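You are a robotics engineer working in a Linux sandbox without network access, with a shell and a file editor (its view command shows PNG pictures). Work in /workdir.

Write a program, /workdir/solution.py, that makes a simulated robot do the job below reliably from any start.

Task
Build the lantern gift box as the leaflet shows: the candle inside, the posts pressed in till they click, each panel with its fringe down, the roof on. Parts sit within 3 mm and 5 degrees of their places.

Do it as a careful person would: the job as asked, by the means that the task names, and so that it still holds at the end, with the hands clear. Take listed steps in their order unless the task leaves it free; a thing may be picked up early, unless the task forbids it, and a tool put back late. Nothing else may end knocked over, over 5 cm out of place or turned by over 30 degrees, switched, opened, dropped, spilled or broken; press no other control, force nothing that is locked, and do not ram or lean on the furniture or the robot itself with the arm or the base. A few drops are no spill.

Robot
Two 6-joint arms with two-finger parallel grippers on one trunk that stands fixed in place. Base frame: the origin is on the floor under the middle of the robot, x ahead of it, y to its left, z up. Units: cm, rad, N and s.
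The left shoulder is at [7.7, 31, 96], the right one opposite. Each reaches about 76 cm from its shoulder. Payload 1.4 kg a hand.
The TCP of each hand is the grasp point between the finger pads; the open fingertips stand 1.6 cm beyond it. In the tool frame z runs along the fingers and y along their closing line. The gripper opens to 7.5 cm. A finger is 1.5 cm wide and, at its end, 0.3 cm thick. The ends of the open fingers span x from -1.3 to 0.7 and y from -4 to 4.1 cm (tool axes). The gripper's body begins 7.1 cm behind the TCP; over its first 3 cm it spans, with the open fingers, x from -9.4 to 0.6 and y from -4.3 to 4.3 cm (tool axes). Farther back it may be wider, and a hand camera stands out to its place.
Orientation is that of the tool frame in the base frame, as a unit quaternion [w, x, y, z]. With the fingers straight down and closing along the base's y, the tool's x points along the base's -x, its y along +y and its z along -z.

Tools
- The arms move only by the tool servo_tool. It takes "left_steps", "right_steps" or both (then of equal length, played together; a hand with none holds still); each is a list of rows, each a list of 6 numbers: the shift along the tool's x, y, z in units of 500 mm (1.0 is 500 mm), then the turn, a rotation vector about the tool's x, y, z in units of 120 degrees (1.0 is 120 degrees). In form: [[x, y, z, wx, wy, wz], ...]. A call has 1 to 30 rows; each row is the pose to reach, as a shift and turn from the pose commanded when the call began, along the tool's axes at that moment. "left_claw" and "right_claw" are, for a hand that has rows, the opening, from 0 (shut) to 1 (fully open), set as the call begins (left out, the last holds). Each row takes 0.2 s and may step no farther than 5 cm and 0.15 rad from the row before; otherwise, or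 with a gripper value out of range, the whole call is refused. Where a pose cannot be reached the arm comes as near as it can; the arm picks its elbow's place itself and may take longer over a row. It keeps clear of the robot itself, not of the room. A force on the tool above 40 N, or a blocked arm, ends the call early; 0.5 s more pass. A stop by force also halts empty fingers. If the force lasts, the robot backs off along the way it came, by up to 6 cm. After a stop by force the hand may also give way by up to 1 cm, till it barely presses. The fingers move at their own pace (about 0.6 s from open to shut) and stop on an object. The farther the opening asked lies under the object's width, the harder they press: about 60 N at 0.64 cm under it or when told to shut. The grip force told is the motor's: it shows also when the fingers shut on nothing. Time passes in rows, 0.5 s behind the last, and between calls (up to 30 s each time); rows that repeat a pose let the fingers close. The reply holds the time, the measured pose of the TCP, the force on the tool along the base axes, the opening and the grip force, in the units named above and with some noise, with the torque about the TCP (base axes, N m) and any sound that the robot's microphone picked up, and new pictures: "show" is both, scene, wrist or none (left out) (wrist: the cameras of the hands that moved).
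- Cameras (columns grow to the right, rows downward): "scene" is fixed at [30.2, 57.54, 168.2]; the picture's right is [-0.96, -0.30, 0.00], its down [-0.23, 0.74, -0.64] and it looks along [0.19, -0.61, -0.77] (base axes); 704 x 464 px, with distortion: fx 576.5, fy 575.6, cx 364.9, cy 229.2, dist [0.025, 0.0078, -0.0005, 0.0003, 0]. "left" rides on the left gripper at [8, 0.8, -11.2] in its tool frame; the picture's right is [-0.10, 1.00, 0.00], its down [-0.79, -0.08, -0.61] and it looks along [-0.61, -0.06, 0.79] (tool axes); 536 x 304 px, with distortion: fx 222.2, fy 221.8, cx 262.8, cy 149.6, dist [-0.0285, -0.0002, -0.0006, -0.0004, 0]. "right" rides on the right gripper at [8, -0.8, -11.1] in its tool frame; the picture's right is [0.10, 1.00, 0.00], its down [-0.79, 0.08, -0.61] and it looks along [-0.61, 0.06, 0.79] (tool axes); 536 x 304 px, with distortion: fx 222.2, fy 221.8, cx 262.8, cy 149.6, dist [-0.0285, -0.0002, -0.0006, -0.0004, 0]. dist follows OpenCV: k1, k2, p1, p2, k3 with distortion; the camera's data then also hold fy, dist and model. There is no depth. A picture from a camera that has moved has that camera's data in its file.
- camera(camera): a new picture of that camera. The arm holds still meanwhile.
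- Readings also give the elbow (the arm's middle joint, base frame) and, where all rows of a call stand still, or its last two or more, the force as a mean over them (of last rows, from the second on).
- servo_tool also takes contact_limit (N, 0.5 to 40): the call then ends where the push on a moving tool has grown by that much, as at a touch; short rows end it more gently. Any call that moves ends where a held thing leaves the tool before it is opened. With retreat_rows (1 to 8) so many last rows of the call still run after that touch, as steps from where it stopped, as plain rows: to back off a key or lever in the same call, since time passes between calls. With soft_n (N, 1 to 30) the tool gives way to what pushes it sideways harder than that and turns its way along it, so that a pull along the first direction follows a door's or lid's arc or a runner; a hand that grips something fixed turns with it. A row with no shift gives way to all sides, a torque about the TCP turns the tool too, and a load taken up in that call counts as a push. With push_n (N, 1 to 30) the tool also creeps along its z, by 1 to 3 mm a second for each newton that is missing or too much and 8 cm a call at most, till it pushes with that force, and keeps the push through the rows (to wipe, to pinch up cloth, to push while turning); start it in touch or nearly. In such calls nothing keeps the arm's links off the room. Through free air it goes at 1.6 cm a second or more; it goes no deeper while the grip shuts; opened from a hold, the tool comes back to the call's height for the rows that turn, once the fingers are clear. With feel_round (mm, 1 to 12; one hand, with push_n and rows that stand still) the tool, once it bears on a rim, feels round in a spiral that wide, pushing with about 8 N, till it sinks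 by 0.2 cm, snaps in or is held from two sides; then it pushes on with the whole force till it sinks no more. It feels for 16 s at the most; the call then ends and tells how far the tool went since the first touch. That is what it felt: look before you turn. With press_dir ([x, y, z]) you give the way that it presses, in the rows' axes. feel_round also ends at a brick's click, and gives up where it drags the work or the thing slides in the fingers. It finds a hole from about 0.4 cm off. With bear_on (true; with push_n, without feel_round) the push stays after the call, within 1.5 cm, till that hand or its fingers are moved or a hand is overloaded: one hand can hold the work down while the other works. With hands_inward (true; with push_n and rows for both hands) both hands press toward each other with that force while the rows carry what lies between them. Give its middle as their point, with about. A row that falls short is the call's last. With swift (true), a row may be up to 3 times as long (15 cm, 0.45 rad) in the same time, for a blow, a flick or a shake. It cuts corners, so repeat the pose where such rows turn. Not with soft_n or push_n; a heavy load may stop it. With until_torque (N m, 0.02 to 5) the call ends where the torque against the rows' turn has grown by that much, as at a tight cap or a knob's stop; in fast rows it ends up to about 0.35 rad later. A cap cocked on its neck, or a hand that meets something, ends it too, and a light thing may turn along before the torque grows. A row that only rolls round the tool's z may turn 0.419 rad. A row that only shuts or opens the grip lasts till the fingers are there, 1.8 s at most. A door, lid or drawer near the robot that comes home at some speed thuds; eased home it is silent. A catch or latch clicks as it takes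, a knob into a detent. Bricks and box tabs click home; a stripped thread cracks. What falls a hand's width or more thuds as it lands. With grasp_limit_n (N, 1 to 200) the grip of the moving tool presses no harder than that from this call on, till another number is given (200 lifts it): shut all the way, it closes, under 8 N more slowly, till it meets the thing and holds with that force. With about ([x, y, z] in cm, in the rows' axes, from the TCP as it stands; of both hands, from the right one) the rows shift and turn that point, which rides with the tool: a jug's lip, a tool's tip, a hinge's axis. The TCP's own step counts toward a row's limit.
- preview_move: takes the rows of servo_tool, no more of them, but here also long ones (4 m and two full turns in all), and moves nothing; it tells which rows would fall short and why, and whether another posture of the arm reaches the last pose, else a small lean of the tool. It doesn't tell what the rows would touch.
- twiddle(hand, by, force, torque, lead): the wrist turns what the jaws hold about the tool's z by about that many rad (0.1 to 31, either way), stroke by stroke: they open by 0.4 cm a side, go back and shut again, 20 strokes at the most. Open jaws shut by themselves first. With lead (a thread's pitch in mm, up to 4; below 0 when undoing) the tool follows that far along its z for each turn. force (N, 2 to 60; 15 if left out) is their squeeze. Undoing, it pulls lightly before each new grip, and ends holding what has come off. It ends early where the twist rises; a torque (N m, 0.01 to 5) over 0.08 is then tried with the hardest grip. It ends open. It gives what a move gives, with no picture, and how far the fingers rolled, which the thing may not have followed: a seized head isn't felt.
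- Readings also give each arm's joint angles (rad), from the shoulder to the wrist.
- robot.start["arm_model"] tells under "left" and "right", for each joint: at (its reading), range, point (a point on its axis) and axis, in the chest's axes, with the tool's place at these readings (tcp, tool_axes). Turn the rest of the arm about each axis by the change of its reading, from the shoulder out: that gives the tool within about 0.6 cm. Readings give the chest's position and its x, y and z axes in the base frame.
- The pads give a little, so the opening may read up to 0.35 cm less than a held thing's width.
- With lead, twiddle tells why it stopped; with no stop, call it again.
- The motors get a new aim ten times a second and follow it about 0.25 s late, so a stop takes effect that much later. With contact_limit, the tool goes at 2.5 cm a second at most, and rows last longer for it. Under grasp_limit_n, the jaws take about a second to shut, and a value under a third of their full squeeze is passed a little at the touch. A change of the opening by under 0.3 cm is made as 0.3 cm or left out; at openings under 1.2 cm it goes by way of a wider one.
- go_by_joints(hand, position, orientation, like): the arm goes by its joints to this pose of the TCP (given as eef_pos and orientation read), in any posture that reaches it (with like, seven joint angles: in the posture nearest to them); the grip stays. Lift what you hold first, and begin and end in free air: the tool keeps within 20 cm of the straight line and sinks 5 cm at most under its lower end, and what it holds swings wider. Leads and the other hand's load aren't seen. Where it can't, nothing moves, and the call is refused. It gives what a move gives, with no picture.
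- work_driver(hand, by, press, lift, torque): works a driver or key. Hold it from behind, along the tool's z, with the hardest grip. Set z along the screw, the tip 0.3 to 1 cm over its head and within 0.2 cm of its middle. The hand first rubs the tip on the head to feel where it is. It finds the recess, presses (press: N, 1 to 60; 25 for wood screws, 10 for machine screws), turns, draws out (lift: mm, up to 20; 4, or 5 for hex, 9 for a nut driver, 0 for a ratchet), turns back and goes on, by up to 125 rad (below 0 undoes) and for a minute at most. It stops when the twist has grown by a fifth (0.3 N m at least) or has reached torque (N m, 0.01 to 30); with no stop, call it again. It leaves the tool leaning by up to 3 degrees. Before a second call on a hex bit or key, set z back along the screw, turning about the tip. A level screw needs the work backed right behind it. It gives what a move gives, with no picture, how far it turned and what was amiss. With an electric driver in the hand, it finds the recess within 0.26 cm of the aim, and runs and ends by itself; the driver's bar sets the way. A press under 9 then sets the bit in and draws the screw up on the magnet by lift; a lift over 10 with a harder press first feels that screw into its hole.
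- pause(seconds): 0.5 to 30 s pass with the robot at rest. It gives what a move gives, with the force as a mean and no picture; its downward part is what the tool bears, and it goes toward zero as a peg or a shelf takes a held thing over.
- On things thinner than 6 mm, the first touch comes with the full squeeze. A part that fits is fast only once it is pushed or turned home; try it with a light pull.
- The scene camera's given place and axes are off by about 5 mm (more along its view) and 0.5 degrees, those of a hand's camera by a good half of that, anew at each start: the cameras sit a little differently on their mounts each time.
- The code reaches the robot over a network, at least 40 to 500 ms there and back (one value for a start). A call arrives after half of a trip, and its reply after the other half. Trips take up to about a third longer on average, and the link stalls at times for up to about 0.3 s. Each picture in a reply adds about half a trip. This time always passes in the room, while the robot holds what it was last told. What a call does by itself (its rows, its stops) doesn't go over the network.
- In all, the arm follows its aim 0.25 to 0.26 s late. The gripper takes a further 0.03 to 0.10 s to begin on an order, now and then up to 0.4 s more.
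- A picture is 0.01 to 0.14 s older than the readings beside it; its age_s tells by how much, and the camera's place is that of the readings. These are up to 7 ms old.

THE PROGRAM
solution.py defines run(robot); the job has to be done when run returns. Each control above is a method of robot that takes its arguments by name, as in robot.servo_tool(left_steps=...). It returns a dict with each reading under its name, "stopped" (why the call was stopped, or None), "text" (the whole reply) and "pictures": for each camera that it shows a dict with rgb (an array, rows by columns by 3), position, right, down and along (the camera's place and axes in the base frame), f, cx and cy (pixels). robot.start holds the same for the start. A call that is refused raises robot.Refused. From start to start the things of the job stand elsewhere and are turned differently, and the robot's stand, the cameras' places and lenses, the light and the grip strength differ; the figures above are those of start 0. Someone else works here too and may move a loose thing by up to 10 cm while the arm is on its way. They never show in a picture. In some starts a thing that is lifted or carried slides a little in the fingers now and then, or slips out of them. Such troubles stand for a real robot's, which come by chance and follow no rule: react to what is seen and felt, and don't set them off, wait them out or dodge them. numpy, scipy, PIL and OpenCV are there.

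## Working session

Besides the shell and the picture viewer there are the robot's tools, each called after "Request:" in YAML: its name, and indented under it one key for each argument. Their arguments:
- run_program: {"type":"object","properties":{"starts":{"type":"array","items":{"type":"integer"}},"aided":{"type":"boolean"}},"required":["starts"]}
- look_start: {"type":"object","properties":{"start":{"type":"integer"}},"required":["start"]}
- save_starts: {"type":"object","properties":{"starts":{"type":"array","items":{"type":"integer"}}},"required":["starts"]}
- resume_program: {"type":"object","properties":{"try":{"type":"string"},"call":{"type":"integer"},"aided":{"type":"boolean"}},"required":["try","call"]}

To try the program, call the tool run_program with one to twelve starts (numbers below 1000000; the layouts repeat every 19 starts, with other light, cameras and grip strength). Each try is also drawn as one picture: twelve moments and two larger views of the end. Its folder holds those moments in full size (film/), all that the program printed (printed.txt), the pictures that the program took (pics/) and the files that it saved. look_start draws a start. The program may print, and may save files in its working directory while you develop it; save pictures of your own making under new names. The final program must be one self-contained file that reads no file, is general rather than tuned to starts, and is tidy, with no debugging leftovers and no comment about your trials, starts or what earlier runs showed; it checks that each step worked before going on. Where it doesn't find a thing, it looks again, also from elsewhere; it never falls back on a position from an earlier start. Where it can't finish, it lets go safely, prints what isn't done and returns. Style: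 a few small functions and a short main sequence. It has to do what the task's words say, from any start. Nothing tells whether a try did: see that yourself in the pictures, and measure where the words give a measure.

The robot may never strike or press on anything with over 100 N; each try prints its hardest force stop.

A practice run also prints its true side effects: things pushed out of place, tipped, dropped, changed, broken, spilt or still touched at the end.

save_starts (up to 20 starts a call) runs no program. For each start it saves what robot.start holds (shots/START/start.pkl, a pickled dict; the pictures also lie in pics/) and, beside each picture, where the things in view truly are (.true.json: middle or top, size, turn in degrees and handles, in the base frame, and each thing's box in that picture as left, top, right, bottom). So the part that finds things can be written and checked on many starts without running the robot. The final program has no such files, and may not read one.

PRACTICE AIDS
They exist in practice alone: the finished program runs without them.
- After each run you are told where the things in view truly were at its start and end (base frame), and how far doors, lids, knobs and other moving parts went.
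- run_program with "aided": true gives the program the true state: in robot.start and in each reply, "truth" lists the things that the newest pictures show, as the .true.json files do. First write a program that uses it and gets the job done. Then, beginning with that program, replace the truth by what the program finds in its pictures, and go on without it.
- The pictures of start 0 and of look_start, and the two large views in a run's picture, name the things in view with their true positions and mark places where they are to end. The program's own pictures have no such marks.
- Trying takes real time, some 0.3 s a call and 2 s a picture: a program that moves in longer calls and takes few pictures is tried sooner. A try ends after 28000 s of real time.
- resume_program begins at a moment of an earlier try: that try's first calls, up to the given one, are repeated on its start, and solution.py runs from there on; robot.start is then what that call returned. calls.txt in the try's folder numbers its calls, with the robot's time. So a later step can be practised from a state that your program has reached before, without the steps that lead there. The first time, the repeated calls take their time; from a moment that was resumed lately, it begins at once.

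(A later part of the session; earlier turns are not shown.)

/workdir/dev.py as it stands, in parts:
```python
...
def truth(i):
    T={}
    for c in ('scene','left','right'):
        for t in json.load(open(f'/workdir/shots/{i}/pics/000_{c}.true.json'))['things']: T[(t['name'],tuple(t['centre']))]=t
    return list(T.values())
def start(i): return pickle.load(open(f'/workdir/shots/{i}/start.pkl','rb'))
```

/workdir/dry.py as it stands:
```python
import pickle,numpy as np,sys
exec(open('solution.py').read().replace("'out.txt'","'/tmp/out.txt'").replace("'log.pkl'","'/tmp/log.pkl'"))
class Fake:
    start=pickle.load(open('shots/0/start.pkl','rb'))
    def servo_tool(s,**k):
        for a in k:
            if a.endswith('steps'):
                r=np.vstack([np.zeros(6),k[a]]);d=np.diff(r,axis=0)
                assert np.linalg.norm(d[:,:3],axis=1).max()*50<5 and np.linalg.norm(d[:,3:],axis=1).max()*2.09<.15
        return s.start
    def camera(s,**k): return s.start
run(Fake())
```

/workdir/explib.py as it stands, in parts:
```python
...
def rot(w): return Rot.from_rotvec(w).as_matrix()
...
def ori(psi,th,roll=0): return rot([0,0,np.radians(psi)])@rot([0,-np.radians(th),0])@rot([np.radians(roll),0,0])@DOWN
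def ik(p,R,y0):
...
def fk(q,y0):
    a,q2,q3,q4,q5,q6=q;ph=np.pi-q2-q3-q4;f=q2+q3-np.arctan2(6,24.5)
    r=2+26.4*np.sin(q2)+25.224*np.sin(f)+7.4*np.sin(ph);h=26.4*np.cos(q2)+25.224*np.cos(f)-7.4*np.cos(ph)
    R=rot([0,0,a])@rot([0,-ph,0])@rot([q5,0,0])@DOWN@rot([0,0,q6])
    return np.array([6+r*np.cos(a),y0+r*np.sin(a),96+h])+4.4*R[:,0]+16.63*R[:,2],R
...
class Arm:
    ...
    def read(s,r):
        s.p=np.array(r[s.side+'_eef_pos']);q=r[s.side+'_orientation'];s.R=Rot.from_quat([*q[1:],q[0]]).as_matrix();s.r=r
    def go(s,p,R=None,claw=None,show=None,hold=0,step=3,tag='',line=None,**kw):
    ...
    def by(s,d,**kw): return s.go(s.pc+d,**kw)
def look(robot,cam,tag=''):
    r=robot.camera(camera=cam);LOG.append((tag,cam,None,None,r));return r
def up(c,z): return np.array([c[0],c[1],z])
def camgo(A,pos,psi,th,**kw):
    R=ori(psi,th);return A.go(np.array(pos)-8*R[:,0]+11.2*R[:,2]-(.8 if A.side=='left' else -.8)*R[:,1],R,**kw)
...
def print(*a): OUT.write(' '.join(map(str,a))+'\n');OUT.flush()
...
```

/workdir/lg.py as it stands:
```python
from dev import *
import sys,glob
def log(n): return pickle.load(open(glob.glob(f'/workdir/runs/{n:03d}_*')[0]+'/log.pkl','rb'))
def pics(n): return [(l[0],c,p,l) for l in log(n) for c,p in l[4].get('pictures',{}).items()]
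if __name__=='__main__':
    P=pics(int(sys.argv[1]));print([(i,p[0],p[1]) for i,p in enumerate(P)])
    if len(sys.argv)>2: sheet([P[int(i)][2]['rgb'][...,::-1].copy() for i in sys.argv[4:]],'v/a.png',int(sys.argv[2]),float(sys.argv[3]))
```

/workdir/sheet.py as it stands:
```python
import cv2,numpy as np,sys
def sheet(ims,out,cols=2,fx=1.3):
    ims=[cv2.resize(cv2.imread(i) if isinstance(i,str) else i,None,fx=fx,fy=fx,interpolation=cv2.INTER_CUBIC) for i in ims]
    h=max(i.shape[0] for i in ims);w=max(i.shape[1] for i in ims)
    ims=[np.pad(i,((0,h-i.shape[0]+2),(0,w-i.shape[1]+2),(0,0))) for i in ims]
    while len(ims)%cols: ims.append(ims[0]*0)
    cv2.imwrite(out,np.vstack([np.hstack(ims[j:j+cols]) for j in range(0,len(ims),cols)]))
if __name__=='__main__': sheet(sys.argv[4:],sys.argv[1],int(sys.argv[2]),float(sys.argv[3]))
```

View /workdir/v/a.png

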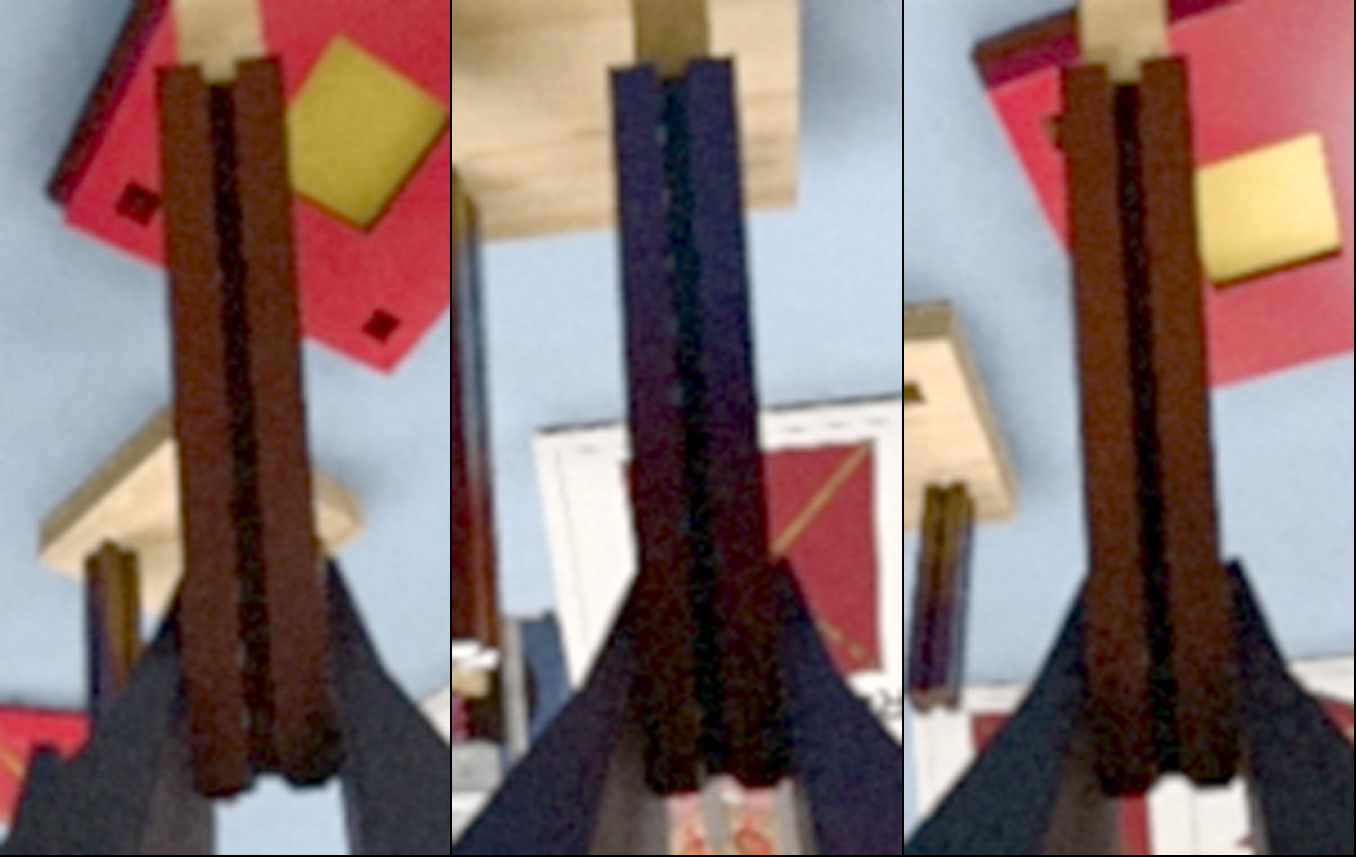

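```bash
cd /workdir
cat > e.py <<'E'
def main(robot):
    L,R=Arm(robot,'left'),Arm(robot,'right')
    A=L;A.go([36,10,90],ori(-30,10));q=ik(A.pc,A.Rc,30)
    def jgo(q,tag,hold=1): A.go(*fk(q,30),tag=tag,hold=hold,line=True)
    for j in range(6):
        for k in [1]*8+[-1]*14+[1]*6:
            q=q+np.eye(6)[j]*k*(.001 if j<3 else .002);jgo(q,f'j{j}')
    for k in [-1]*15+[1]*15:
        A.by([0,0,.15*k],tag='z',hold=1)
    for k in range(5): A.by([0,0,0],tag='still',hold=1)
E
cat explib.py e.py > solution.py; python3 dry.py
```

```text
(no output)
```

Request:
run_program:
  starts: [4]
  aided: true

```text
start 4: the program ran to its end; ended at 241 s after 204 calls; force stops 0; side effects: none; picture: runs/006_start4/film.png
truly, at the start (base frame, cm): lantern base middle [53.3, 7.0, 75.2], turned -91.0 degrees; battery candle middle [45.0, 33.2, 76.8], turned -163.0 degrees; lantern panel middle [35.6, 21.9, 79.6], turned -80.0 degrees; lantern panel middle [39.2, 22.6, 79.6], turned -80.0 degrees; lantern panel middle [42.8, 23.2, 79.6], turned -80.0 degrees; lantern panel middle [46.5, 23.9, 79.6], turned -80.0 degrees; lantern roof middle [54.3, -31.2, 77.5], turned -178.0 degrees; lantern post middle [48.8, -5.8, 80.5], turned -115.0 degrees; lantern post middle [53.9, -8.2, 80.5], turned -115.0 degrees; lantern post middle [46.4, -10.9, 80.5], turned -115.0 degrees; lantern post middle [51.5, -13.2, 80.5], turned -115.0 degrees; panel rack middle [41.0, 22.9, 75.2], turned -80.0 degrees; yellow gift soap middle [39.0, 76.5, 75.6], turned 0.0 degrees
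truly, at the end (base frame, cm): lantern base middle [53.3, 7.0, 75.2], turned -91.0 degrees; lantern panel middle [35.6, 21.9, 79.6], turned -80.0 degrees; lantern panel middle [39.2, 22.6, 79.6], turned -80.0 degrees; lantern panel middle [42.8, 23.2, 79.6], turned -80.0 degrees; lantern panel middle [46.5, 23.9, 79.6], turned -80.0 degrees; lantern roof middle [54.3, -31.2, 77.5], turned -178.0 degrees; lantern post middle [48.8, -5.8, 80.5], turned -115.0 degrees; lantern post middle [53.9, -8.2, 80.5], turned -115.0 degrees; lantern post middle [46.4, -10.9, 80.5], turned -115.0 degrees; lantern post middle [51.5, -13.2, 80.5], turned -115.0 degrees; panel rack middle [41.0, 22.9, 75.2], turned -80.0 degrees; post stand middle [50.2, -9.5, 75.1], turned -115.0 degrees; leaflet middle [78.6, 13.0, 87.3], turned -83.0 degrees
```

```bash
cd /workdir; python3 -c "import matplotlib; print(matplotlib.__version__)"; cat > fr.py <<'E'
from lg import *
exec(open('explib.py').read().split('class Arm')[0])
L=log(6)
Q=[];C=[]
for tag,side,p,R,r in L:
    q=r['left_orientation'];Q.append(ik(np.array(r['left_eef_pos']),Rot.from_quat([*q[1:],q[0]]).as_matrix(),30));C.append(ik(p,R,30))
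    j=np.array(r['left_joint angles'])[J];Q[-1]=np.array([-j[0],j[1],j[2],j[3],j[4]-np.pi/2,-j[5]])
Q=np.array(Q);C=np.array(C)
for j in range(6):
    I=[i for i,l in enumerate(L) if l[0]==f'j{j}']
    print('joint',j);print(' c',((C[I,j]-C[0,j])*1000).round().astype(int));print(' q',((Q[I,j]-C[0,j])*1000).round().astype(int))
I=[i for i,l in enumerate(L) if l[0] in('z','still')]
print(np.array([(np.array(L[i][4]['left_eef_pos'])-L[i][2])*100 for i in I]).round().astype(int).T)
print(((Q-C)[I]*1000).round().astype(int).T)
E
python3 fr.py
```

```text
joint 0
 c [ 1  2  3  4  5  6  7  8  7  6  5  4  3  2  1  0 -1 -2 -3 -4 -5 -6 -5 -4 -3 -2 -1  0]
 q [ 1  1  1  3  3  3  7  8  7  7  7  5  5  5  3  3  3  3  0  0 -2 -2 -2 -2  0  0  0  1]
joint 1
 c [ 1  2  3  4  5  6  7  8  7  6  5  4  3  2  1  0 -1 -2 -3 -4 -5 -6 -5 -4 -3 -2 -1  0]
 q [ 1  1  1  1  1  1  1  1  1  1  1  1  1  1  1  2  1  1  2 -3 -3 -3 -3 -3 -3 -3 -3 -3]
joint 2
 c [ 1  2  3  4  5  6  7  8  7  6  5  4  3  2  1  0 -1 -2 -3 -4 -5 -6 -5 -4 -3 -2 -1  0]
 q [-1 -1 -1 -1  3  3  3  3  3  3  3  3  3  3  3  3 -2 -4 -4 -4  3  3  3  3  3  3  3  3]
joint 3
 c [  2   4   6   8  10  12  14  16  14  12  10   8   6   4   2   0  -2  -4  -6  -8 -10 -12 -10  -8  -6  -4  -2   0]
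 q [ 1  1  1  1 15 15 15 13 13 15 15  8  8  8  8 -1  1 -1 -1 -3 -3 -1 -1 -1 -3 -6 -1 -3]
joint 4
 c [  2   4   6   8  10  12  14  16  14  12  10   8   6   4   2   0  -2  -4  -6  -8 -10 -12 -10  -8  -6  -4  -2   0]
 q [-1 -2 -2  8  8  8  8  8  8  8  8  8  8  3  3  3 -4 -4 -4 -4 -9 -9 -9 -9 -9 -1 -2 -2]
joint 5
 c [  2   4   6   8  10  12  14  16  14  12  10   8   6   4   2   0  -2  -4  -6  -8 -10 -12 -10  -8  -6  -4  -2   0]
 q [ 3  3  3  3 12 12 12 12 12 12 12 12  7  7  5  3 -2 -2 -2 -2 -9 -9 -9 -9 -9  0  0  0]
[[  6  -2   3   8   2   8   7   3   7   1   6  -2  -4   2  -6  -7  -7 -11  -1   3  -6 -15   0  -1  -3  -4  -1   0  -1   4   4   4   5   5   5]
 [  6   6   4   1   6   1   2   8   6   6   3   4   8   5   5   6   3   3   2   3   6   7   1  -2   0   6   3  -2   0  -3  -3  -3  -3  -3  -4]
 [  8   8  14  24  20  16  24  14  26  23  31  26  18  28  26   9   3  -1  -3  -3 -17 -30 -23 -31 -26 -17 -24 -22 -24 -20 -20 -19 -19 -19 -18]]
[[ 3  3  3  3  3  3  3  3  3  3  3  1  3  3  1  1  1  0  1  3  1  1  1  1  1  1  1  1  1  1  1  1  1  1  1]
 [ 0 -2 -3 -5 -6 -5 -4 -4 -5 -6 -6 -8 -8 -9 -9 -6 -5 -3 -1  0  2  3  5  6  6  5  5  6  7  8  8  8  8  8  6]
 [-3  0 -2 -3  0  0 -4 -1 -4 -1 -4 -1  2  0  4  5  6  5  3  1  3  7  3  3  2  1  1 -2  2 -2 -2 -2 -2 -2 -2]
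 [ 3  1  2  2  3  1  3  4  5  3  6  5  1  4  2 -1 -2  0 -3 -1 -2 -3 -4 -6 -1  0 -3 -2 -2 -1 -1 -1 -1 -1 -1]
 [-2 -2 -2 -2 -2 -2 -2 -2 -2 -2 -2 -2 -2 -2 -2 -2 -2 -2 -2 -2 -2 -2 -2 -2 -2 -2 -2 -2 -2 -2 -2 -2 -2 -2 -2]
 [ 2  2  2  2  2  2  2  2  2  2  2  2  2  2  2  2  0  0  2  2  0  0  0  0  0  0  0  0  0  0  0  0  0  0  0]]Traceback (most recent call last):
  File "<string>", line 1, in <module>
    import matplotlib; print(matplotlib.__version__)
    ^^^^^^^^^^^^^^^^^
ModuleNotFoundError: No module named 'matplotlib'
```

```bash
cd /workdir; cat > e.py <<'E'
def main(robot):
    L,R=Arm(robot,'left'),Arm(robot,'right')
    rc=np.array([54.4,-38.9,0])
    R.go(up(rc,92),ori(-10,25));R.go(up(rc,83));R.go(up(rc,79.6),step=1,show='wrist')
    R.by([0,0,0],claw=0,hold=4,show='wrist');R.by([0,0,3],step=1,show='wrist');R.go(up(rc,95),ori(-10,30),show='wrist')
    R.go([42,-18,106],ori(20,40));R.go([46,-8,108],ori(60,80),show='both')
    camgo(L,[42,26,103],-75,55,show='wrist',tag='under')
    camgo(L,[48,20,99],-95,58,show='wrist',tag='under')
    R.go([50,-5,104],ori(40,25));look(robot,'left','side')
    camgo(L,[46,17,95],-80,40,show='wrist',tag='side')
    L.go([36,30,100],ori(-40,30));R.go([38,-48,100],ori(-20,30))
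    p=np.array([48.2,-12.8,0])
    L.go(up(p,97),ori(-45,55),claw=.5);L.go(up(p,89),ori(-8,45));L.go(up(p,84.2),step=1,hold=2)
    L.by([0,0,0],claw=0,hold=4);L.by([0,0,4],step=1,show='wrist')
    L.go([36,10,100],ori(-8,45),show='wrist')
    L.go([46,36,125],ori(10,70),show='both')
    L.go([38,38,141],ori(10,110),show='both',tag='post')
    L.go([38,40,141],ori(10,110,0)@rot([0,0,1.3]),show='scene',tag='post')
    L.go([38,40,141],ori(10,110,0)@rot([0,0,-1.3]),show='scene',tag='post')
    L.go([38,40,141],ori(60,110,0),show='scene',tag='post')
    L.go([46,36,125],ori(10,70))
    L.go([34,12,95],ori(-30,12));q0=ik(L.pc,L.Rc,30);rng=np.random.default_rng(0)
    for k in range(16):
        q=q0+rng.normal(size=6)*.002;off=np.array([.012,-.02,-.015,.025,.025,.025])
        ts=[1,1,.6,.3,.1,0,0] if k<8 else [1,1,0,0]
        P=[fk(q+off*t,30) for t in ts]
        rows=[list(np.r_[L.Rc.T@(a-L.pc)/50,Rot.from_matrix(L.Rc.T@b).as_rotvec()/(2*np.pi/3)]) for a,b in P]
        r=robot.servo_tool(left_steps=rows);L.pc,L.Rc=P[-1];L.read(r);print('rep',((L.p-L.pc)*100).round(),((ik(L.p,L.R,30)-q)*1000).round(1))
E
cat explib.py e.py > solution.py; python3 dry.py
```

```text
Traceback (most recent call last):
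  File "/workdir/dry.py", line 12, in <module>
    run(Fake())
    ~~~^^^^^^^^
  File "<string>", line 59, in run
  File "<string>", line 69, in main
  File "<string>", line 31, in go
Exception: ('UNREACHABLE', '', array([ 50.,  -5., 104.]), array([ 0.51,  0.93,  0.24,  1.54,  0.08, -0.18]))
```

```bash
cd /workdir; sed -i 's/R.go(\[50,-5,104\],ori(40,25))/R.go([46,-8,100],ori(40,25))/' e.py; cat explib.py e.py > solution.py; python3 dry.py && echo ok
```

```text
ok
```

Request:
run_program:
  starts: [0]
  aided: true

```text
start 0: the program ran to its end; ended at 118 s after 44 calls; force stops 0; side effects: ln post0 is still touched; ln roof is still touched; picture: runs/007_start0/film.png
truly, at the start (base frame, cm): lantern base middle [44.3, 1.0, 75.2], turned -176.0 degrees; battery candle middle [67.0, 26.8, 76.8], turned -160.0 degrees; lantern panel middle [46.0, 23.7, 79.6], turned -121.0 degrees; lantern panel middle [49.2, 21.8, 79.6], turned -121.0 degrees; lantern panel middle [52.3, 19.8, 79.6], turned -121.0 degrees; lantern panel middle [55.5, 17.9, 79.6], turned -121.0 degrees; lantern roof middle [55.3, -38.9, 77.5], turned 16.0 degrees; lantern post middle [48.0, -12.9, 80.5], turned -98.0 degrees; lantern post middle [53.5, -13.7, 80.5], turned -98.0 degrees; lantern post middle [47.2, -18.5, 80.5], turned -98.0 degrees; lantern post middle [52.7, -19.3, 80.5], turned -98.0 degrees; panel rack middle [50.8, 20.8, 75.2], turned -121.0 degrees; yellow gift soap middle [49.0, 71.5, 75.6], turned 0.0 degrees
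truly, at the end (base frame, cm): lantern base middle [44.3, 1.0, 75.2], turned -176.0 degrees; battery candle middle [67.0, 26.8, 76.8], turned -160.0 degrees; lantern panel middle [46.0, 23.7, 79.6], turned -121.0 degrees; lantern panel middle [49.2, 21.8, 79.6], turned -121.0 degrees; lantern panel middle [52.3, 19.8, 79.6], turned -121.0 degrees; lantern panel middle [55.5, 17.9, 79.6], turned -121.0 degrees; lantern roof middle [38.2, -48.9, 97.3], turned 4.0 degrees; lantern post middle [31.9, 13.2, 92.1], turned -120.0 degrees; lantern post middle [53.3, -13.6, 80.5], turned -98.0 degrees; lantern post middle [47.0, -18.3, 80.5], turned -98.0 degrees; lantern post middle [52.5, -19.1, 80.5], turned -98.0 degrees; panel rack middle [50.8, 20.8, 75.2], turned -121.0 degrees; post stand middle [50.2, -15.9, 75.1], turned -98.0 degrees
```

```bash
cd /workdir; grep '>\|^rep' runs/007_start0/out.txt | cut -c1-250; python3 - <<'E'
from lg import *
P=pics(7);print([(i,p[0],p[1]) for i,p in enumerate(P)])
sheet([cv2.resize(p[2]['rgb'][...,::-1],(536,330)) for p in P if p[0] ],'v/a.png',3,.85)
E
```

```text
rep [ 9. 18.  5.] [ 2.6 -0.7 -1.4  2.6  6.4  1.7]
rep [ 7. 14.  6.] [ 1.  -3.2  1.5 -1.   6.3  3.6]
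rep [ 9. 18.  7.] [ 5.6  0.6 -3.6  4.8 -0.8  6.8]
rep [10. 17.  4.] [ 1.3 -0.8 -0.6  1.   7.7  5.5]
rep [-1. 17. -1.] [ 1.5 -1.3  2.1  1.6  5.   0.4]
rep [18. 19. 13.] [ 6.1 -0.2 -4.8  3.3  0.8  8.8]
rep [ 6.  6. 17.] [ 1.8  1.3 -8.5  8.6 -0.   4.5]
rep [16. 13.  8.] [ 1.5  4.  -8.1  6.1  7.4  4.7]
rep [19. 13. 16.] [  3.5   3.6 -10.8   8.    4.4   5.3]
rep [12. 15. 20.] [ 3.2 -4.  -2.9  2.5  5.2 -0.7]
rep [13.  8. -2.] [ 2.6  5.3 -5.6  3.3  2.2  3.5]
rep [ 7.  5. 12.] [ 0.4 -5.5  2.  -3.2  3.6  2.2]
rep [15.  1. 27.] [  0.4   0.8 -11.7   7.8   3.9   2.3]
rep [13. 13.  8.] [ 2.5 -0.6 -2.6  1.3  4.2  4.2]
rep [10. 17. 17.] [ 3.   1.5 -8.7  9.7  4.7  4.6]
rep [6. 9. 4.] [ 0.5 -0.9 -0.3  0.1  5.8 -0. ]
[(0, '', 'right'), (1, '', 'right'), (2, '', 'right'), (3, '', 'right'), (4, '', 'scene'), (5, '', 'right'), (6, 'under', 'left'), (7, 'under', 'left'), (8, 'side', 'left'), (9, 'side', 'left'), (10, '', 'left'), (11, '', 'left'), (12, '', 'scene'), (13, '', 'left'), (14, 'post', 'scene'), (15, 'post', 'left'), (16, 'post', 'scene'), (17, 'post', 'scene'), (18, 'post', 'scene')]
```

View /workdir/v/a.png

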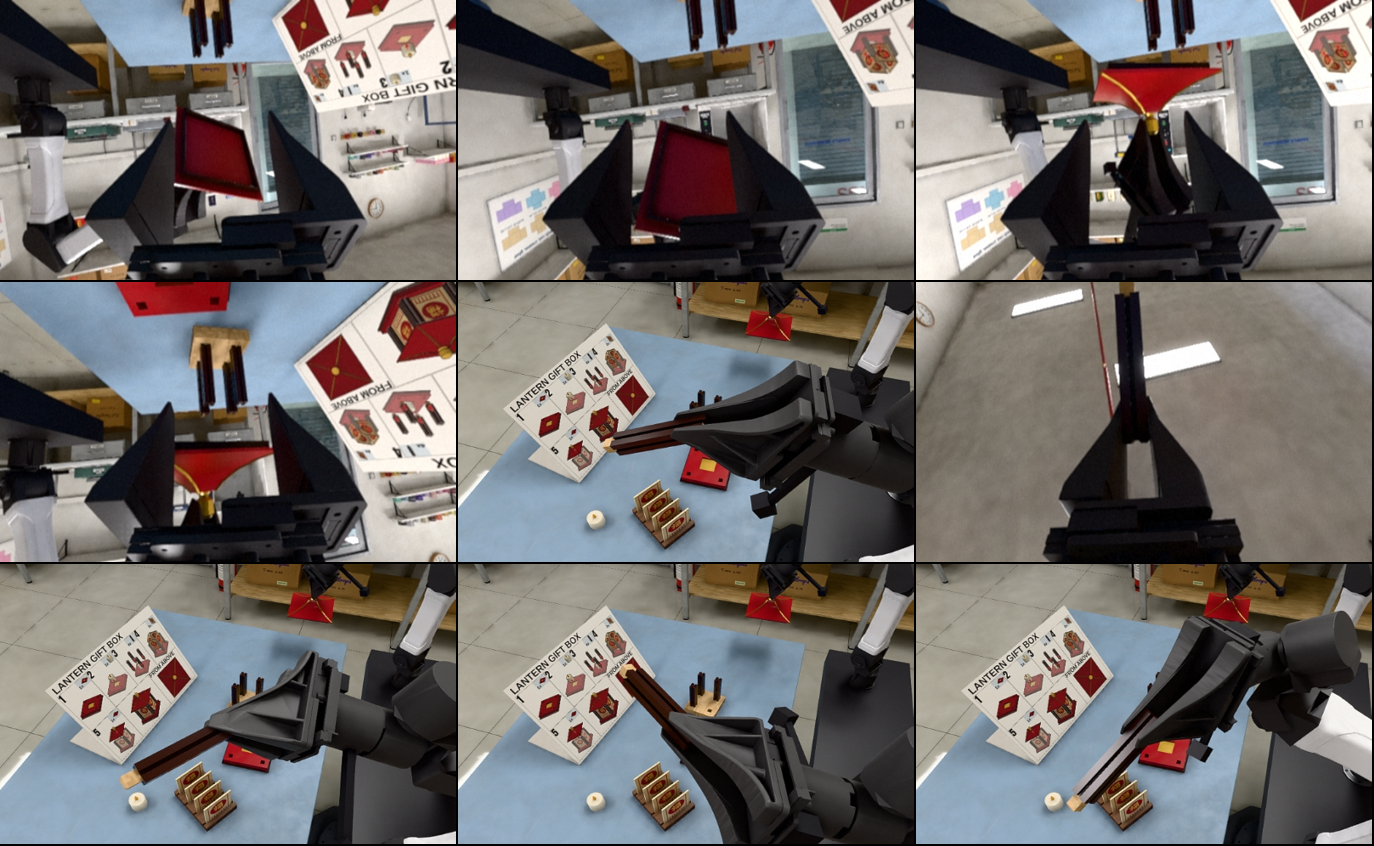

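```bash
cd /workdir; python3 - <<'E'
from lg import *
P=pics(7)
g=lambda im,k=.6:(255*(im/255.)**k).astype(np.uint8)[...,::-1].copy()
z=lambda im,f:cv2.resize(im,None,fx=f,fy=f,interpolation=cv2.INTER_CUBIC)
sheet([z(g(P[16][2]['rgb'][310:385,170:270],1),6),z(g(P[18][2]['rgb'][345:420,220:320],1),6),z(g(P[6][2]['rgb'][105:225,180:330]),4),z(g(P[8][2]['rgb'][50:160,200:370]),3.6)],'v/a.png',2,1)
E
```

```text
(no output)
```

View /workdir/v/a.png

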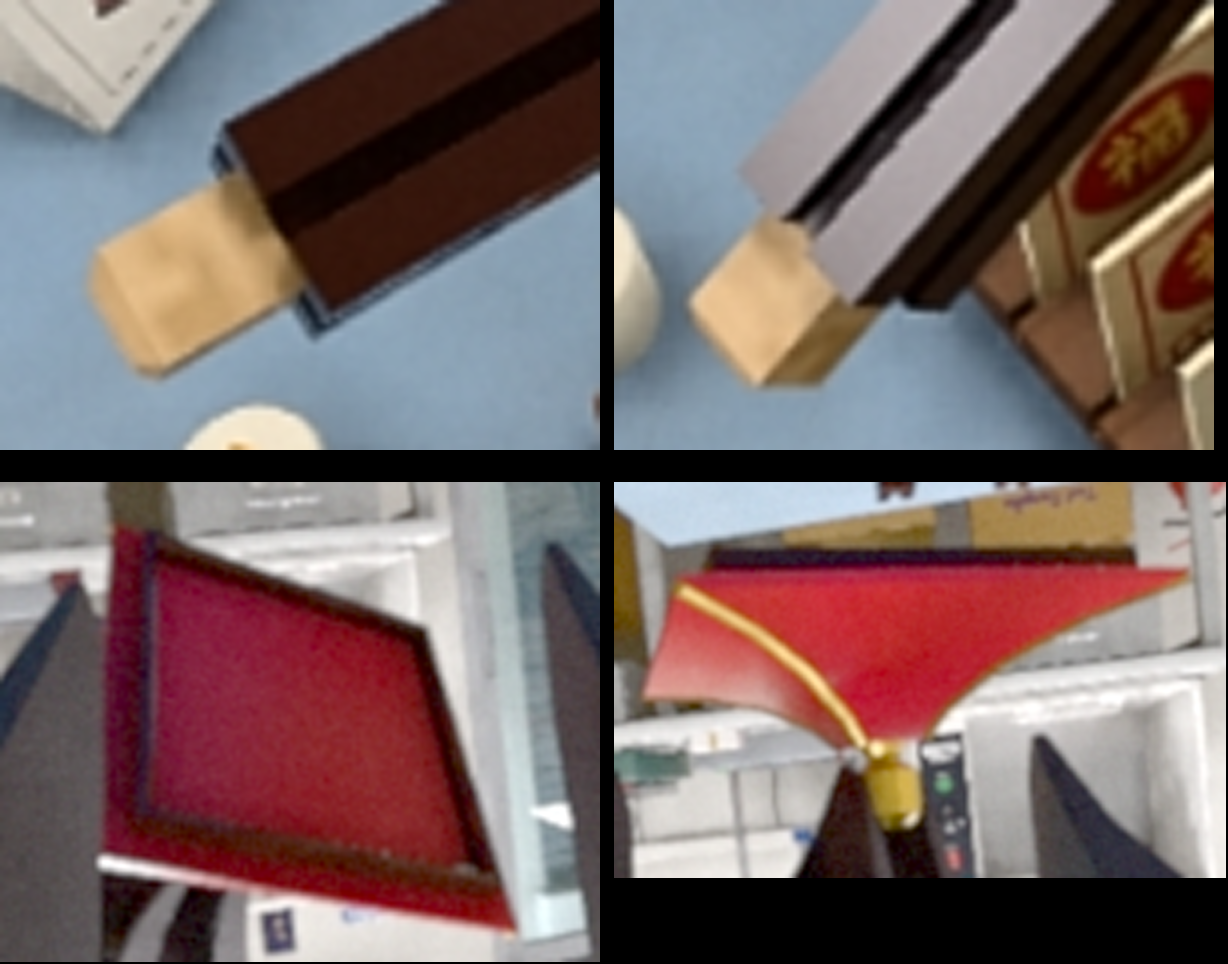

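```bash
cd /workdir; python3 - <<'E'
from lg import *
P=pics(7);Q=pics(5);S=pics(3)
g=lambda im,k=.5:(255*(im/255.)**k).astype(np.uint8)[...,::-1].copy()
z=lambda im,f:cv2.resize(im,None,fx=f,fy=f,interpolation=cv2.INTER_CUBIC)
L=pickle.load(open('runs/004_start3/log.pkl','rb'));c=[l[4]['pictures'][l[1]]['rgb'] for l in L if l[0]=='cal']
sheet([z(g(P[18][2]['rgb'][215:290,370:470],.45),6),z(g(P[14][2]['rgb'][185:260,320:420],.45),6),z(g(c[7][135:185,215:290],.7),8),z(g(Q[2][2]['rgb'][135:195,140:220],.6),7.5)],'v/a.png',2,1)
E
```

```text
(no output)
```

View /workdir/v/a.png

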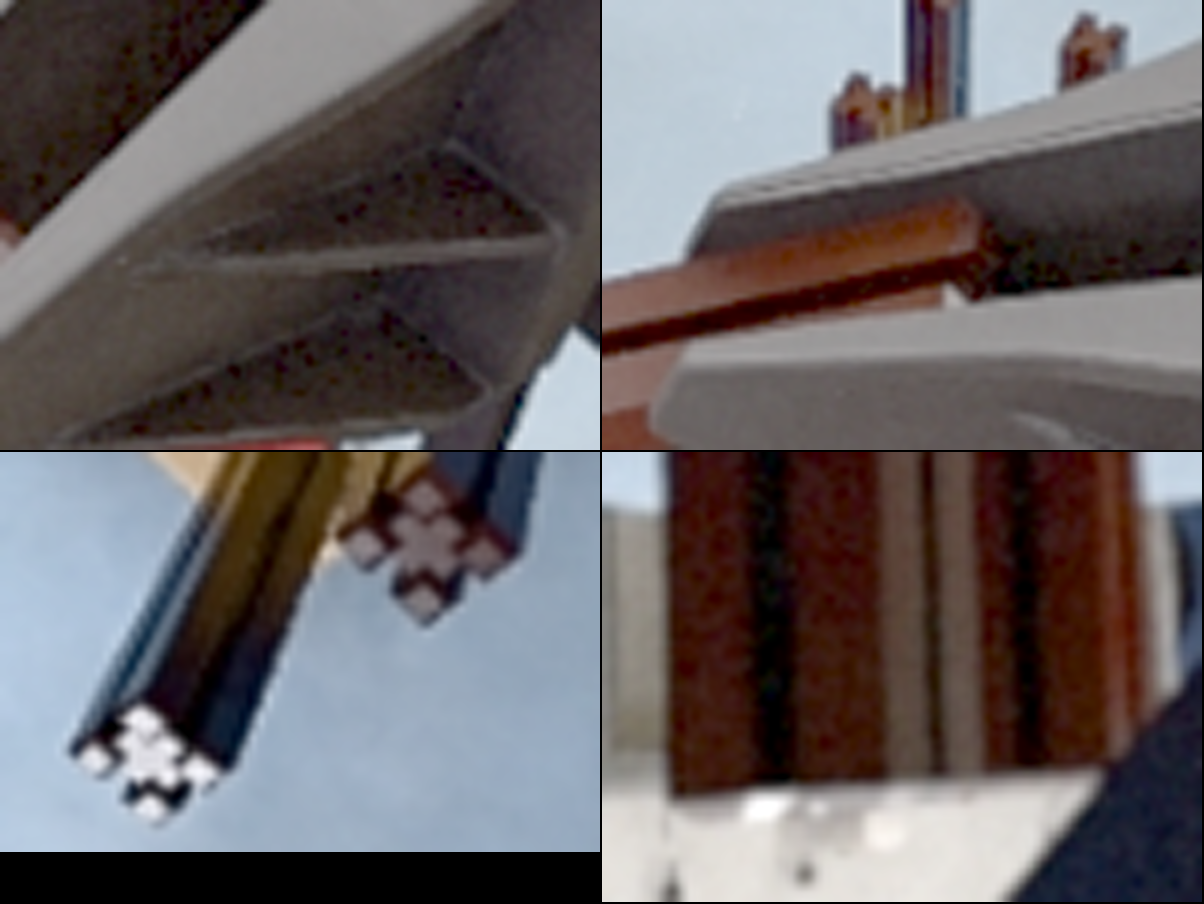

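```bash
cd /workdir
cat > vis0.py <<'E'
import numpy as np,cv2
from scipy.spatial.transform import Rotation
def rot(w): return cv2.Rodrigues(np.asarray(w,float))[0]
TABLE=74.
BLUE,RED,DARK,WOOD,GOLD,CREAM,BROWN,WAX,MAROON=range(9)
TINT=np.array([[.50,.62,.76],[.70,.10,.14],[.09,.06,.07],[.68,.55,.36],[.66,.52,.14],[.66,.58,.40],[.30,.18,.11],[.80,.78,.70],[.22,.04,.06]])
def box(sx,sy,z0,z1,top,side=None,x=0,y=0): return (x-sx/2,y-sy/2,z0,x+sx/2,y+sy/2,z1,top,top if side is None else side)
def shapes(g):
    C=[(1,1),(-1,1),(-1,-1),(1,-1)]
    a,b=g['top'],g['rec'];m=(a+b)/4;w=(a-b)/2
    base=[box(13.6,13.6,0,g['pl'],DARK),box(b,b,g['pl'],g['fl'],GOLD)]
    base+=[box(w,a,g['pl'],2.4,RED,MAROON,x=s*m) for s in(1,-1)]+[box(a,w,g['pl'],2.4,RED,MAROON,y=s*m) for s in(1,-1)]
    base+=[box(g['so'],g['so'],2.3,2.405,DARK,x=i*g['sp'],y=j*g['sp']) for i,j in C]
    stand=[box(10,10,0,2.2,WOOD)]+[box(g['pw'],g['pw'],g['p0'],g['p1'],DARK,x=i*g['pp'],y=j*g['pp']) for i,j in C]
    rack=[box(10,g['rl'],0,2.4,BROWN)]+[box(g['nw'],.3,.8,g['n1'],CREAM,y=k*g['np']) for k in(-1.5,-.5,.5,1.5)]
    roof=[box(g['rw'],g['rw'],g['r0'],g['r1'],RED),box(g['rim'],g['rim'],0,g['r0'],DARK),box(6,6,1,2.6,RED),box(3,3,1,4,RED),box(1.8,1.8,4,7,GOLD)]
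    return {k:np.array(v) for k,v in dict(base=base,stand=stand,rack=rack,roof=roof).items()}
G=dict(top=12.8,rec=4.35,pl=.6,fl=1.85,so=1.1,sp=4.7,pw=1.8,p0=2.4,p1=12.1,pp=2.8,rl=13.9,nw=8.1,n1=10.5,np=3.7,rw=14,r0=.7,r1=1.,rim=12)
def pose(R,p):
    T=np.eye(4);T[:3,:3]=R;T[:3,3]=p;return T
def moved(T,X): return X@T[:3,:3].T+T[:3,3]
inv=np.linalg.inv
class View:
    def __init__(s,pic,lens=None):
        lens=lens or pic
        s.f=np.array([lens['f'],lens.get('fy',lens['f'])]);s.c=np.array([lens['cx'],lens['cy']]);s.dist=np.array(lens.get('dist',np.zeros(5)),float)
        s.T=pose(Rotation.from_matrix(np.array([pic['right'],pic['down'],pic['along']]).T).as_matrix(),pic['position']);s.T0=s.T.copy()
        im=pic['rgb'].astype(np.float32)/255;r,g,b=cv2.split(cv2.blur(im,(5,5)))
        m=(b>1.15*r)&(b<2.2*r)&(g>r)&(b>g)&(b>.25)
        s.im=im*(TINT[BLUE]/np.median(im[m],0)).astype(np.float32) if m.mean()>.02 else im
        s.free=np.ones(im.shape[:2],np.uint8)
    def project(s,X):
        P=(X-s.T[:3,3])@s.T[:3,:3];x=P[...,:2]/np.maximum(P[...,2:],.1);r2=np.minimum((x*x).sum(-1,keepdims=True),4)
        k1,k2,p1,p2,_=s.dist;a,b=x[...,:1],x[...,1:]
        return (x*(1+k1*r2+k2*r2*r2)+2*x*(p1*b+p2*a)+r2*[p2,p1])*s.f+s.c
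    def rays(s,u):
        K=np.array([[s.f[0],0,s.c[0]],[0,s.f[1],s.c[1]],[0,0,1]])
        x=cv2.undistortPoints(u.reshape(-1,1,2),K,s.dist)[:,0];d=np.c_[x,np.ones(len(x))]@s.T[:3,:3].T
        return d/np.linalg.norm(d,axis=1)[:,None]
    def at(s,im,u):
        u2=u.reshape(len(u),-1,2).astype(np.float32)
        return cv2.remap(im,u2,None,cv2.INTER_LINEAR).reshape(u.shape[:-1]+im.shape[2:])
def cast(o,d,parts):
    depth=np.full(len(d),1e3);cls=np.zeros(len(d),int);who=np.full(len(d),-1)
    for i,(B,T) in enumerate(parts):
        ol=(o-T[:3,3])@T[:3,:3];di=1/(d@T[:3,:3]+1e-12)
        t0,t1=(B[:,None,:3]-ol)*di,(B[:,None,3:6]-ol)*di
        lo=np.minimum(t0,t1);near=lo.max(2);near[(near>np.maximum(t0,t1).min(2))|(near<0)]=1e3
        k=near.argmin(0);n=np.arange(len(d));t=near[k,n];hit=t<depth
        cls[hit]=np.where(lo[k,n].argmax(1)==2,B[k,6],B[k,7])[hit];who[hit]=i;depth[hit]=t[hit]
    return depth,cls,who
def outline(B,step=.4):
    X,D=[],[]
    for b in B:
        for a in range(3):
            n=max(2,int((b[a+3]-b[a])/step))
            if b[a+3]-b[a]<.5:continue
            for i in(0,3):
                for j in(0,3):
                    P=np.zeros((n,3));P[:,a]=b[a]+(b[a+3]-b[a])*(np.arange(n)+1)/(n+1);P[:,(a+1)%3]=b[(a+1)%3+i];P[:,(a+2)%3]=b[(a+2)%3+j]
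                    X.append(P);D.append(np.tile(np.eye(3)[a],(n,1)))
    return np.vstack(X),np.vstack(D)
def edges(v,parts,i,O):
    X,D=O;T=parts[i][1];W=moved(T,X);u=v.project(W);t=v.project(W+.01*D@T[:3,:3].T)-u
    t/=np.linalg.norm(t,axis=1)[:,None]+1e-12;n=t[:,::-1]*[1,-1];h,w=v.free.shape
    k=np.flatnonzero((u>4).all(1)&(u<[w-5,h-5]).all(1)&((W-v.T[:3,3])@v.T[:3,2]>2))
    if len(k): k=k[v.at(v.free,u[k])>0]
    if not len(k):return None
    o=v.T[:3,3];dist=np.linalg.norm(W[k]-o,axis=1)
    k=k[cast(o,(W[k]-o)/dist[:,None],parts)[0]>dist-.03]
    if not len(k):return None
    c=cast(o,v.rays(u[k,None]+n[k,None]*np.array([-1.8,-.15,.15,1.8])[:,None]),parts)[1].reshape(-1,4)
    ok=(c[:,0]==c[:,1])&(c[:,2]==c[:,3])&(c[:,1]!=c[:,2]);k=k[ok]
    if not len(k):return None
    step=TINT[c[ok,2]]-TINT[c[ok,1]]
    return k,n[k],step/np.linalg.norm(step,axis=1)[:,None],c[ok,1:3]
def measure(v,u,n,step,reach):
    s=np.arange(-reach-1.5,reach+1.6,.5);t=n[:,::-1]*[1,-1]
    P=sum(v.at(v.im,u[:,None]+n[:,None]*s[:,None]+a*t[:,None]) for a in(-1,0,1))/3
    g=P[:,4:]-P[:,:-4];a=(g*step[:,None]).sum(2);a=a*np.clip(a/(np.linalg.norm(g,axis=2)+1e-6),0,1);s=s[2:-2]
    peak=(a[:,1:-1]>=a[:,:-2])&(a[:,1:-1]>a[:,2:])
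    sc=peak*np.sqrt(np.maximum(a[:,1:-1],0))*np.exp(-(s[1:-1]/reach)**2);j=sc.argmax(1)+1;r=np.arange(len(u))
    l,m,h=a[r,j-1],a[r,j],a[r,j+1]
    return s[j]+.25*np.clip((l-h)/(l-2*m+h-1e-9),-1,1),np.where(sc.max(1)>0,np.clip((m-.03)/.08,0,1),0)
def jac(v,W,n):
    u=v.project(W);g=np.stack([((v.project(W+e)-u)*n).sum(1)*1e3 for e in np.eye(3)*1e-3],1)
    return u,np.c_[g,np.cross(W,g)]
def twisted(x,T): return pose(rot(x[3:]),x[:3])@T
E
cat > t1.py <<'E'
from dev import *
from vis0 import *
S=shapes(G);O={k:outline(v) for k,v in S.items()}
def world(i):
    T=truth(i);o={}
    for k,n in dict(base='lantern base',stand='lantern post',rack='lantern panel',roof='lantern roof').items():
        t=[t for t in T if t['name']==n];c=np.mean([a['centre'] for a in t],0);o[k]=pose(rot([0,0,np.radians(t[0]['yaw'])]),[c[0],c[1],74])
    return o
def gripmask(v,side):
    m=v.free;P=np.array([(205,112),(325,112),(440,225),(430,304),(100,304),(85,225)]);P2=np.array([(212,105),(318,105),(318,222),(212,222)])
    cv2.fillPoly(m,[P],0);cv2.fillPoly(m,[P2],1)
    if 0:pass
def show(v,parts,fx=2,names=None):
    im=cv2.resize(np.clip(v.im[...,::-1]*255,0,255).astype(np.uint8),None,fx=fx,fy=fx,interpolation=cv2.INTER_CUBIC)
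    for i,(B,T) in enumerate(parts):
        o=outline(B);e=edges(v,parts,i,o)
        if e:
            for u in v.project(moved(T,o[0][e[0]])): cv2.circle(im,tuple((((u+.5)*fx-.5)*16).astype(int)),12,(0,255,0),-1,cv2.LINE_AA,4)
    return im
def coarse(v,parts,names):
    E=[(moved(parts[i][1],O[k][0][e[0]]),e[1],e[2]) for i,k in enumerate(names) if (e:=edges(v,parts,i,O[k]))]
    W,n,st=[np.vstack(a)[::3] for a in zip(*E)];im=cv2.GaussianBlur(v.im,(0,0),1.5);T0=v.T.copy();best=(-1,)
    for r in np.radians([-4,-2,0,2,4]):
        v.T=T0@pose(rot([0,0,r]),[0,0,0]);P=(W-v.T[:3,3])@v.T[:3,:3];T1=v.T.copy()
        for a in np.radians(np.arange(-7,7.1,.7)):
            for b in np.radians(np.arange(-7,7.1,.7)):
                v.T=T1@pose(rot([a,b,0]),[0,0,0]);u=v.project(W)
                sc=np.clip(((v.at(im,u+2*n)-v.at(im,u-2*n))*st).sum(1),-.1,.25).sum()
                if sc>best[0]:best=(sc,v.T.copy())
    v.T=best[1]
def fit(v,parts,names,sched=(8,6,4,3,2,2)):
    for reach in sched:
        H=np.zeros((6,6));b=np.zeros(6);info={};c=v.T[:3,3].copy()
        for i,k in enumerate(names):
            e=edges(v,parts,i,O[k])
            if not e: continue
            W=moved(parts[i][1],O[k][0][e[0]]);u,Jm=jac(v,W,e[1]);d,w=measure(v,u,e[1],e[2],reach)
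            info[k]=(e[0],e[1],u+d[:,None]*e[1],w,d,e[3]);w=w/(1+(d/(reach*.3))**2)
            Jm[:,3:]-=np.cross(c,Jm[:,:3]);H+=Jm.T*w@Jm;b+=Jm.T*w@d
        x=-np.linalg.solve(H+np.diag([1,1,1,1e3,1e3,1e3]),b);v.T=pose(rot(x[3:])@v.T[:3,:3],c+x[:3])
    return info
if __name__=='__main__':
    out=[]
    for st in (0,3,10):
        L=[l for l in pickle.load(open(f'runs/004_start{st}/log.pkl','rb')) if l[0]=='cal'];w=world(st);names=list(w);parts=[(S[k],w[k]) for k in names];s0=start(st)
        for l in L:
            v=View(l[4]['pictures'][l[1]],s0['pictures'][l[1]]);gripmask(v,l[1]);coarse(v,parts,names);info=fit(v,parts,names)
            d=np.concatenate([a[4] for a in info.values()]);ww=np.concatenate([a[3] for a in info.values()])
            out.append((st,l,v,info,((abs(d)<1)&(ww>.3)).mean()))
        print(st,np.array([o[4] for o in out[-44:]]))
    pickle.dump(out,open('/tmp/fits.pkl','wb'))
    sheet([show(o[2],[(S[k],T) for k,T in world(o[0]).items()],1.5) for o in (out[3],out[30],out[52],out[73])],'v/a.png',2,1)
E
time python3 t1.py
```

```text
0 [0.75 0.98 0.79 0.83 0.83 0.93 0.85 0.85 0.78 0.89 0.87 0.89 0.76 0.81 0.81 0.73 0.75 0.86 0.84 0.69 0.77 0.83 0.8  0.78 0.95 0.82 0.91 0.86 0.89 0.87 0.85
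 0.85 0.8  0.83 0.87 0.74 0.86 0.83 0.73 0.88 0.85 0.81 0.8  0.78]
3 [0.81 0.93 0.86 0.58 0.79 0.93 0.85 0.86 0.93 0.87 0.85 0.79 0.89 0.38 0.52 0.82 0.82 0.82 0.86 0.91 0.93 0.84 0.83 0.76 0.81 0.73 0.79 0.82 0.79 0.81 0.67
 0.78 0.9  0.78 0.73 0.85 0.8  0.85 0.74 0.78 0.86 0.79 0.67 0.84]
10 [0.74 0.77 0.8  0.8  0.72 0.77 0.63 0.7  0.77 0.74 0.81 0.82 0.78 0.76 0.74 0.7  0.72 0.87 0.79 0.82 0.78 0.86 0.89 0.82 0.82 0.89 0.87 0.75 0.93 0.9  0.85
 0.78 0.76 0.83 0.81 0.81 0.81 0.85 0.8  0.85 0.87 0.84 0.96 0.79]
real	0m49.806s
user	0m48.499s
sys	0m1.202s
```

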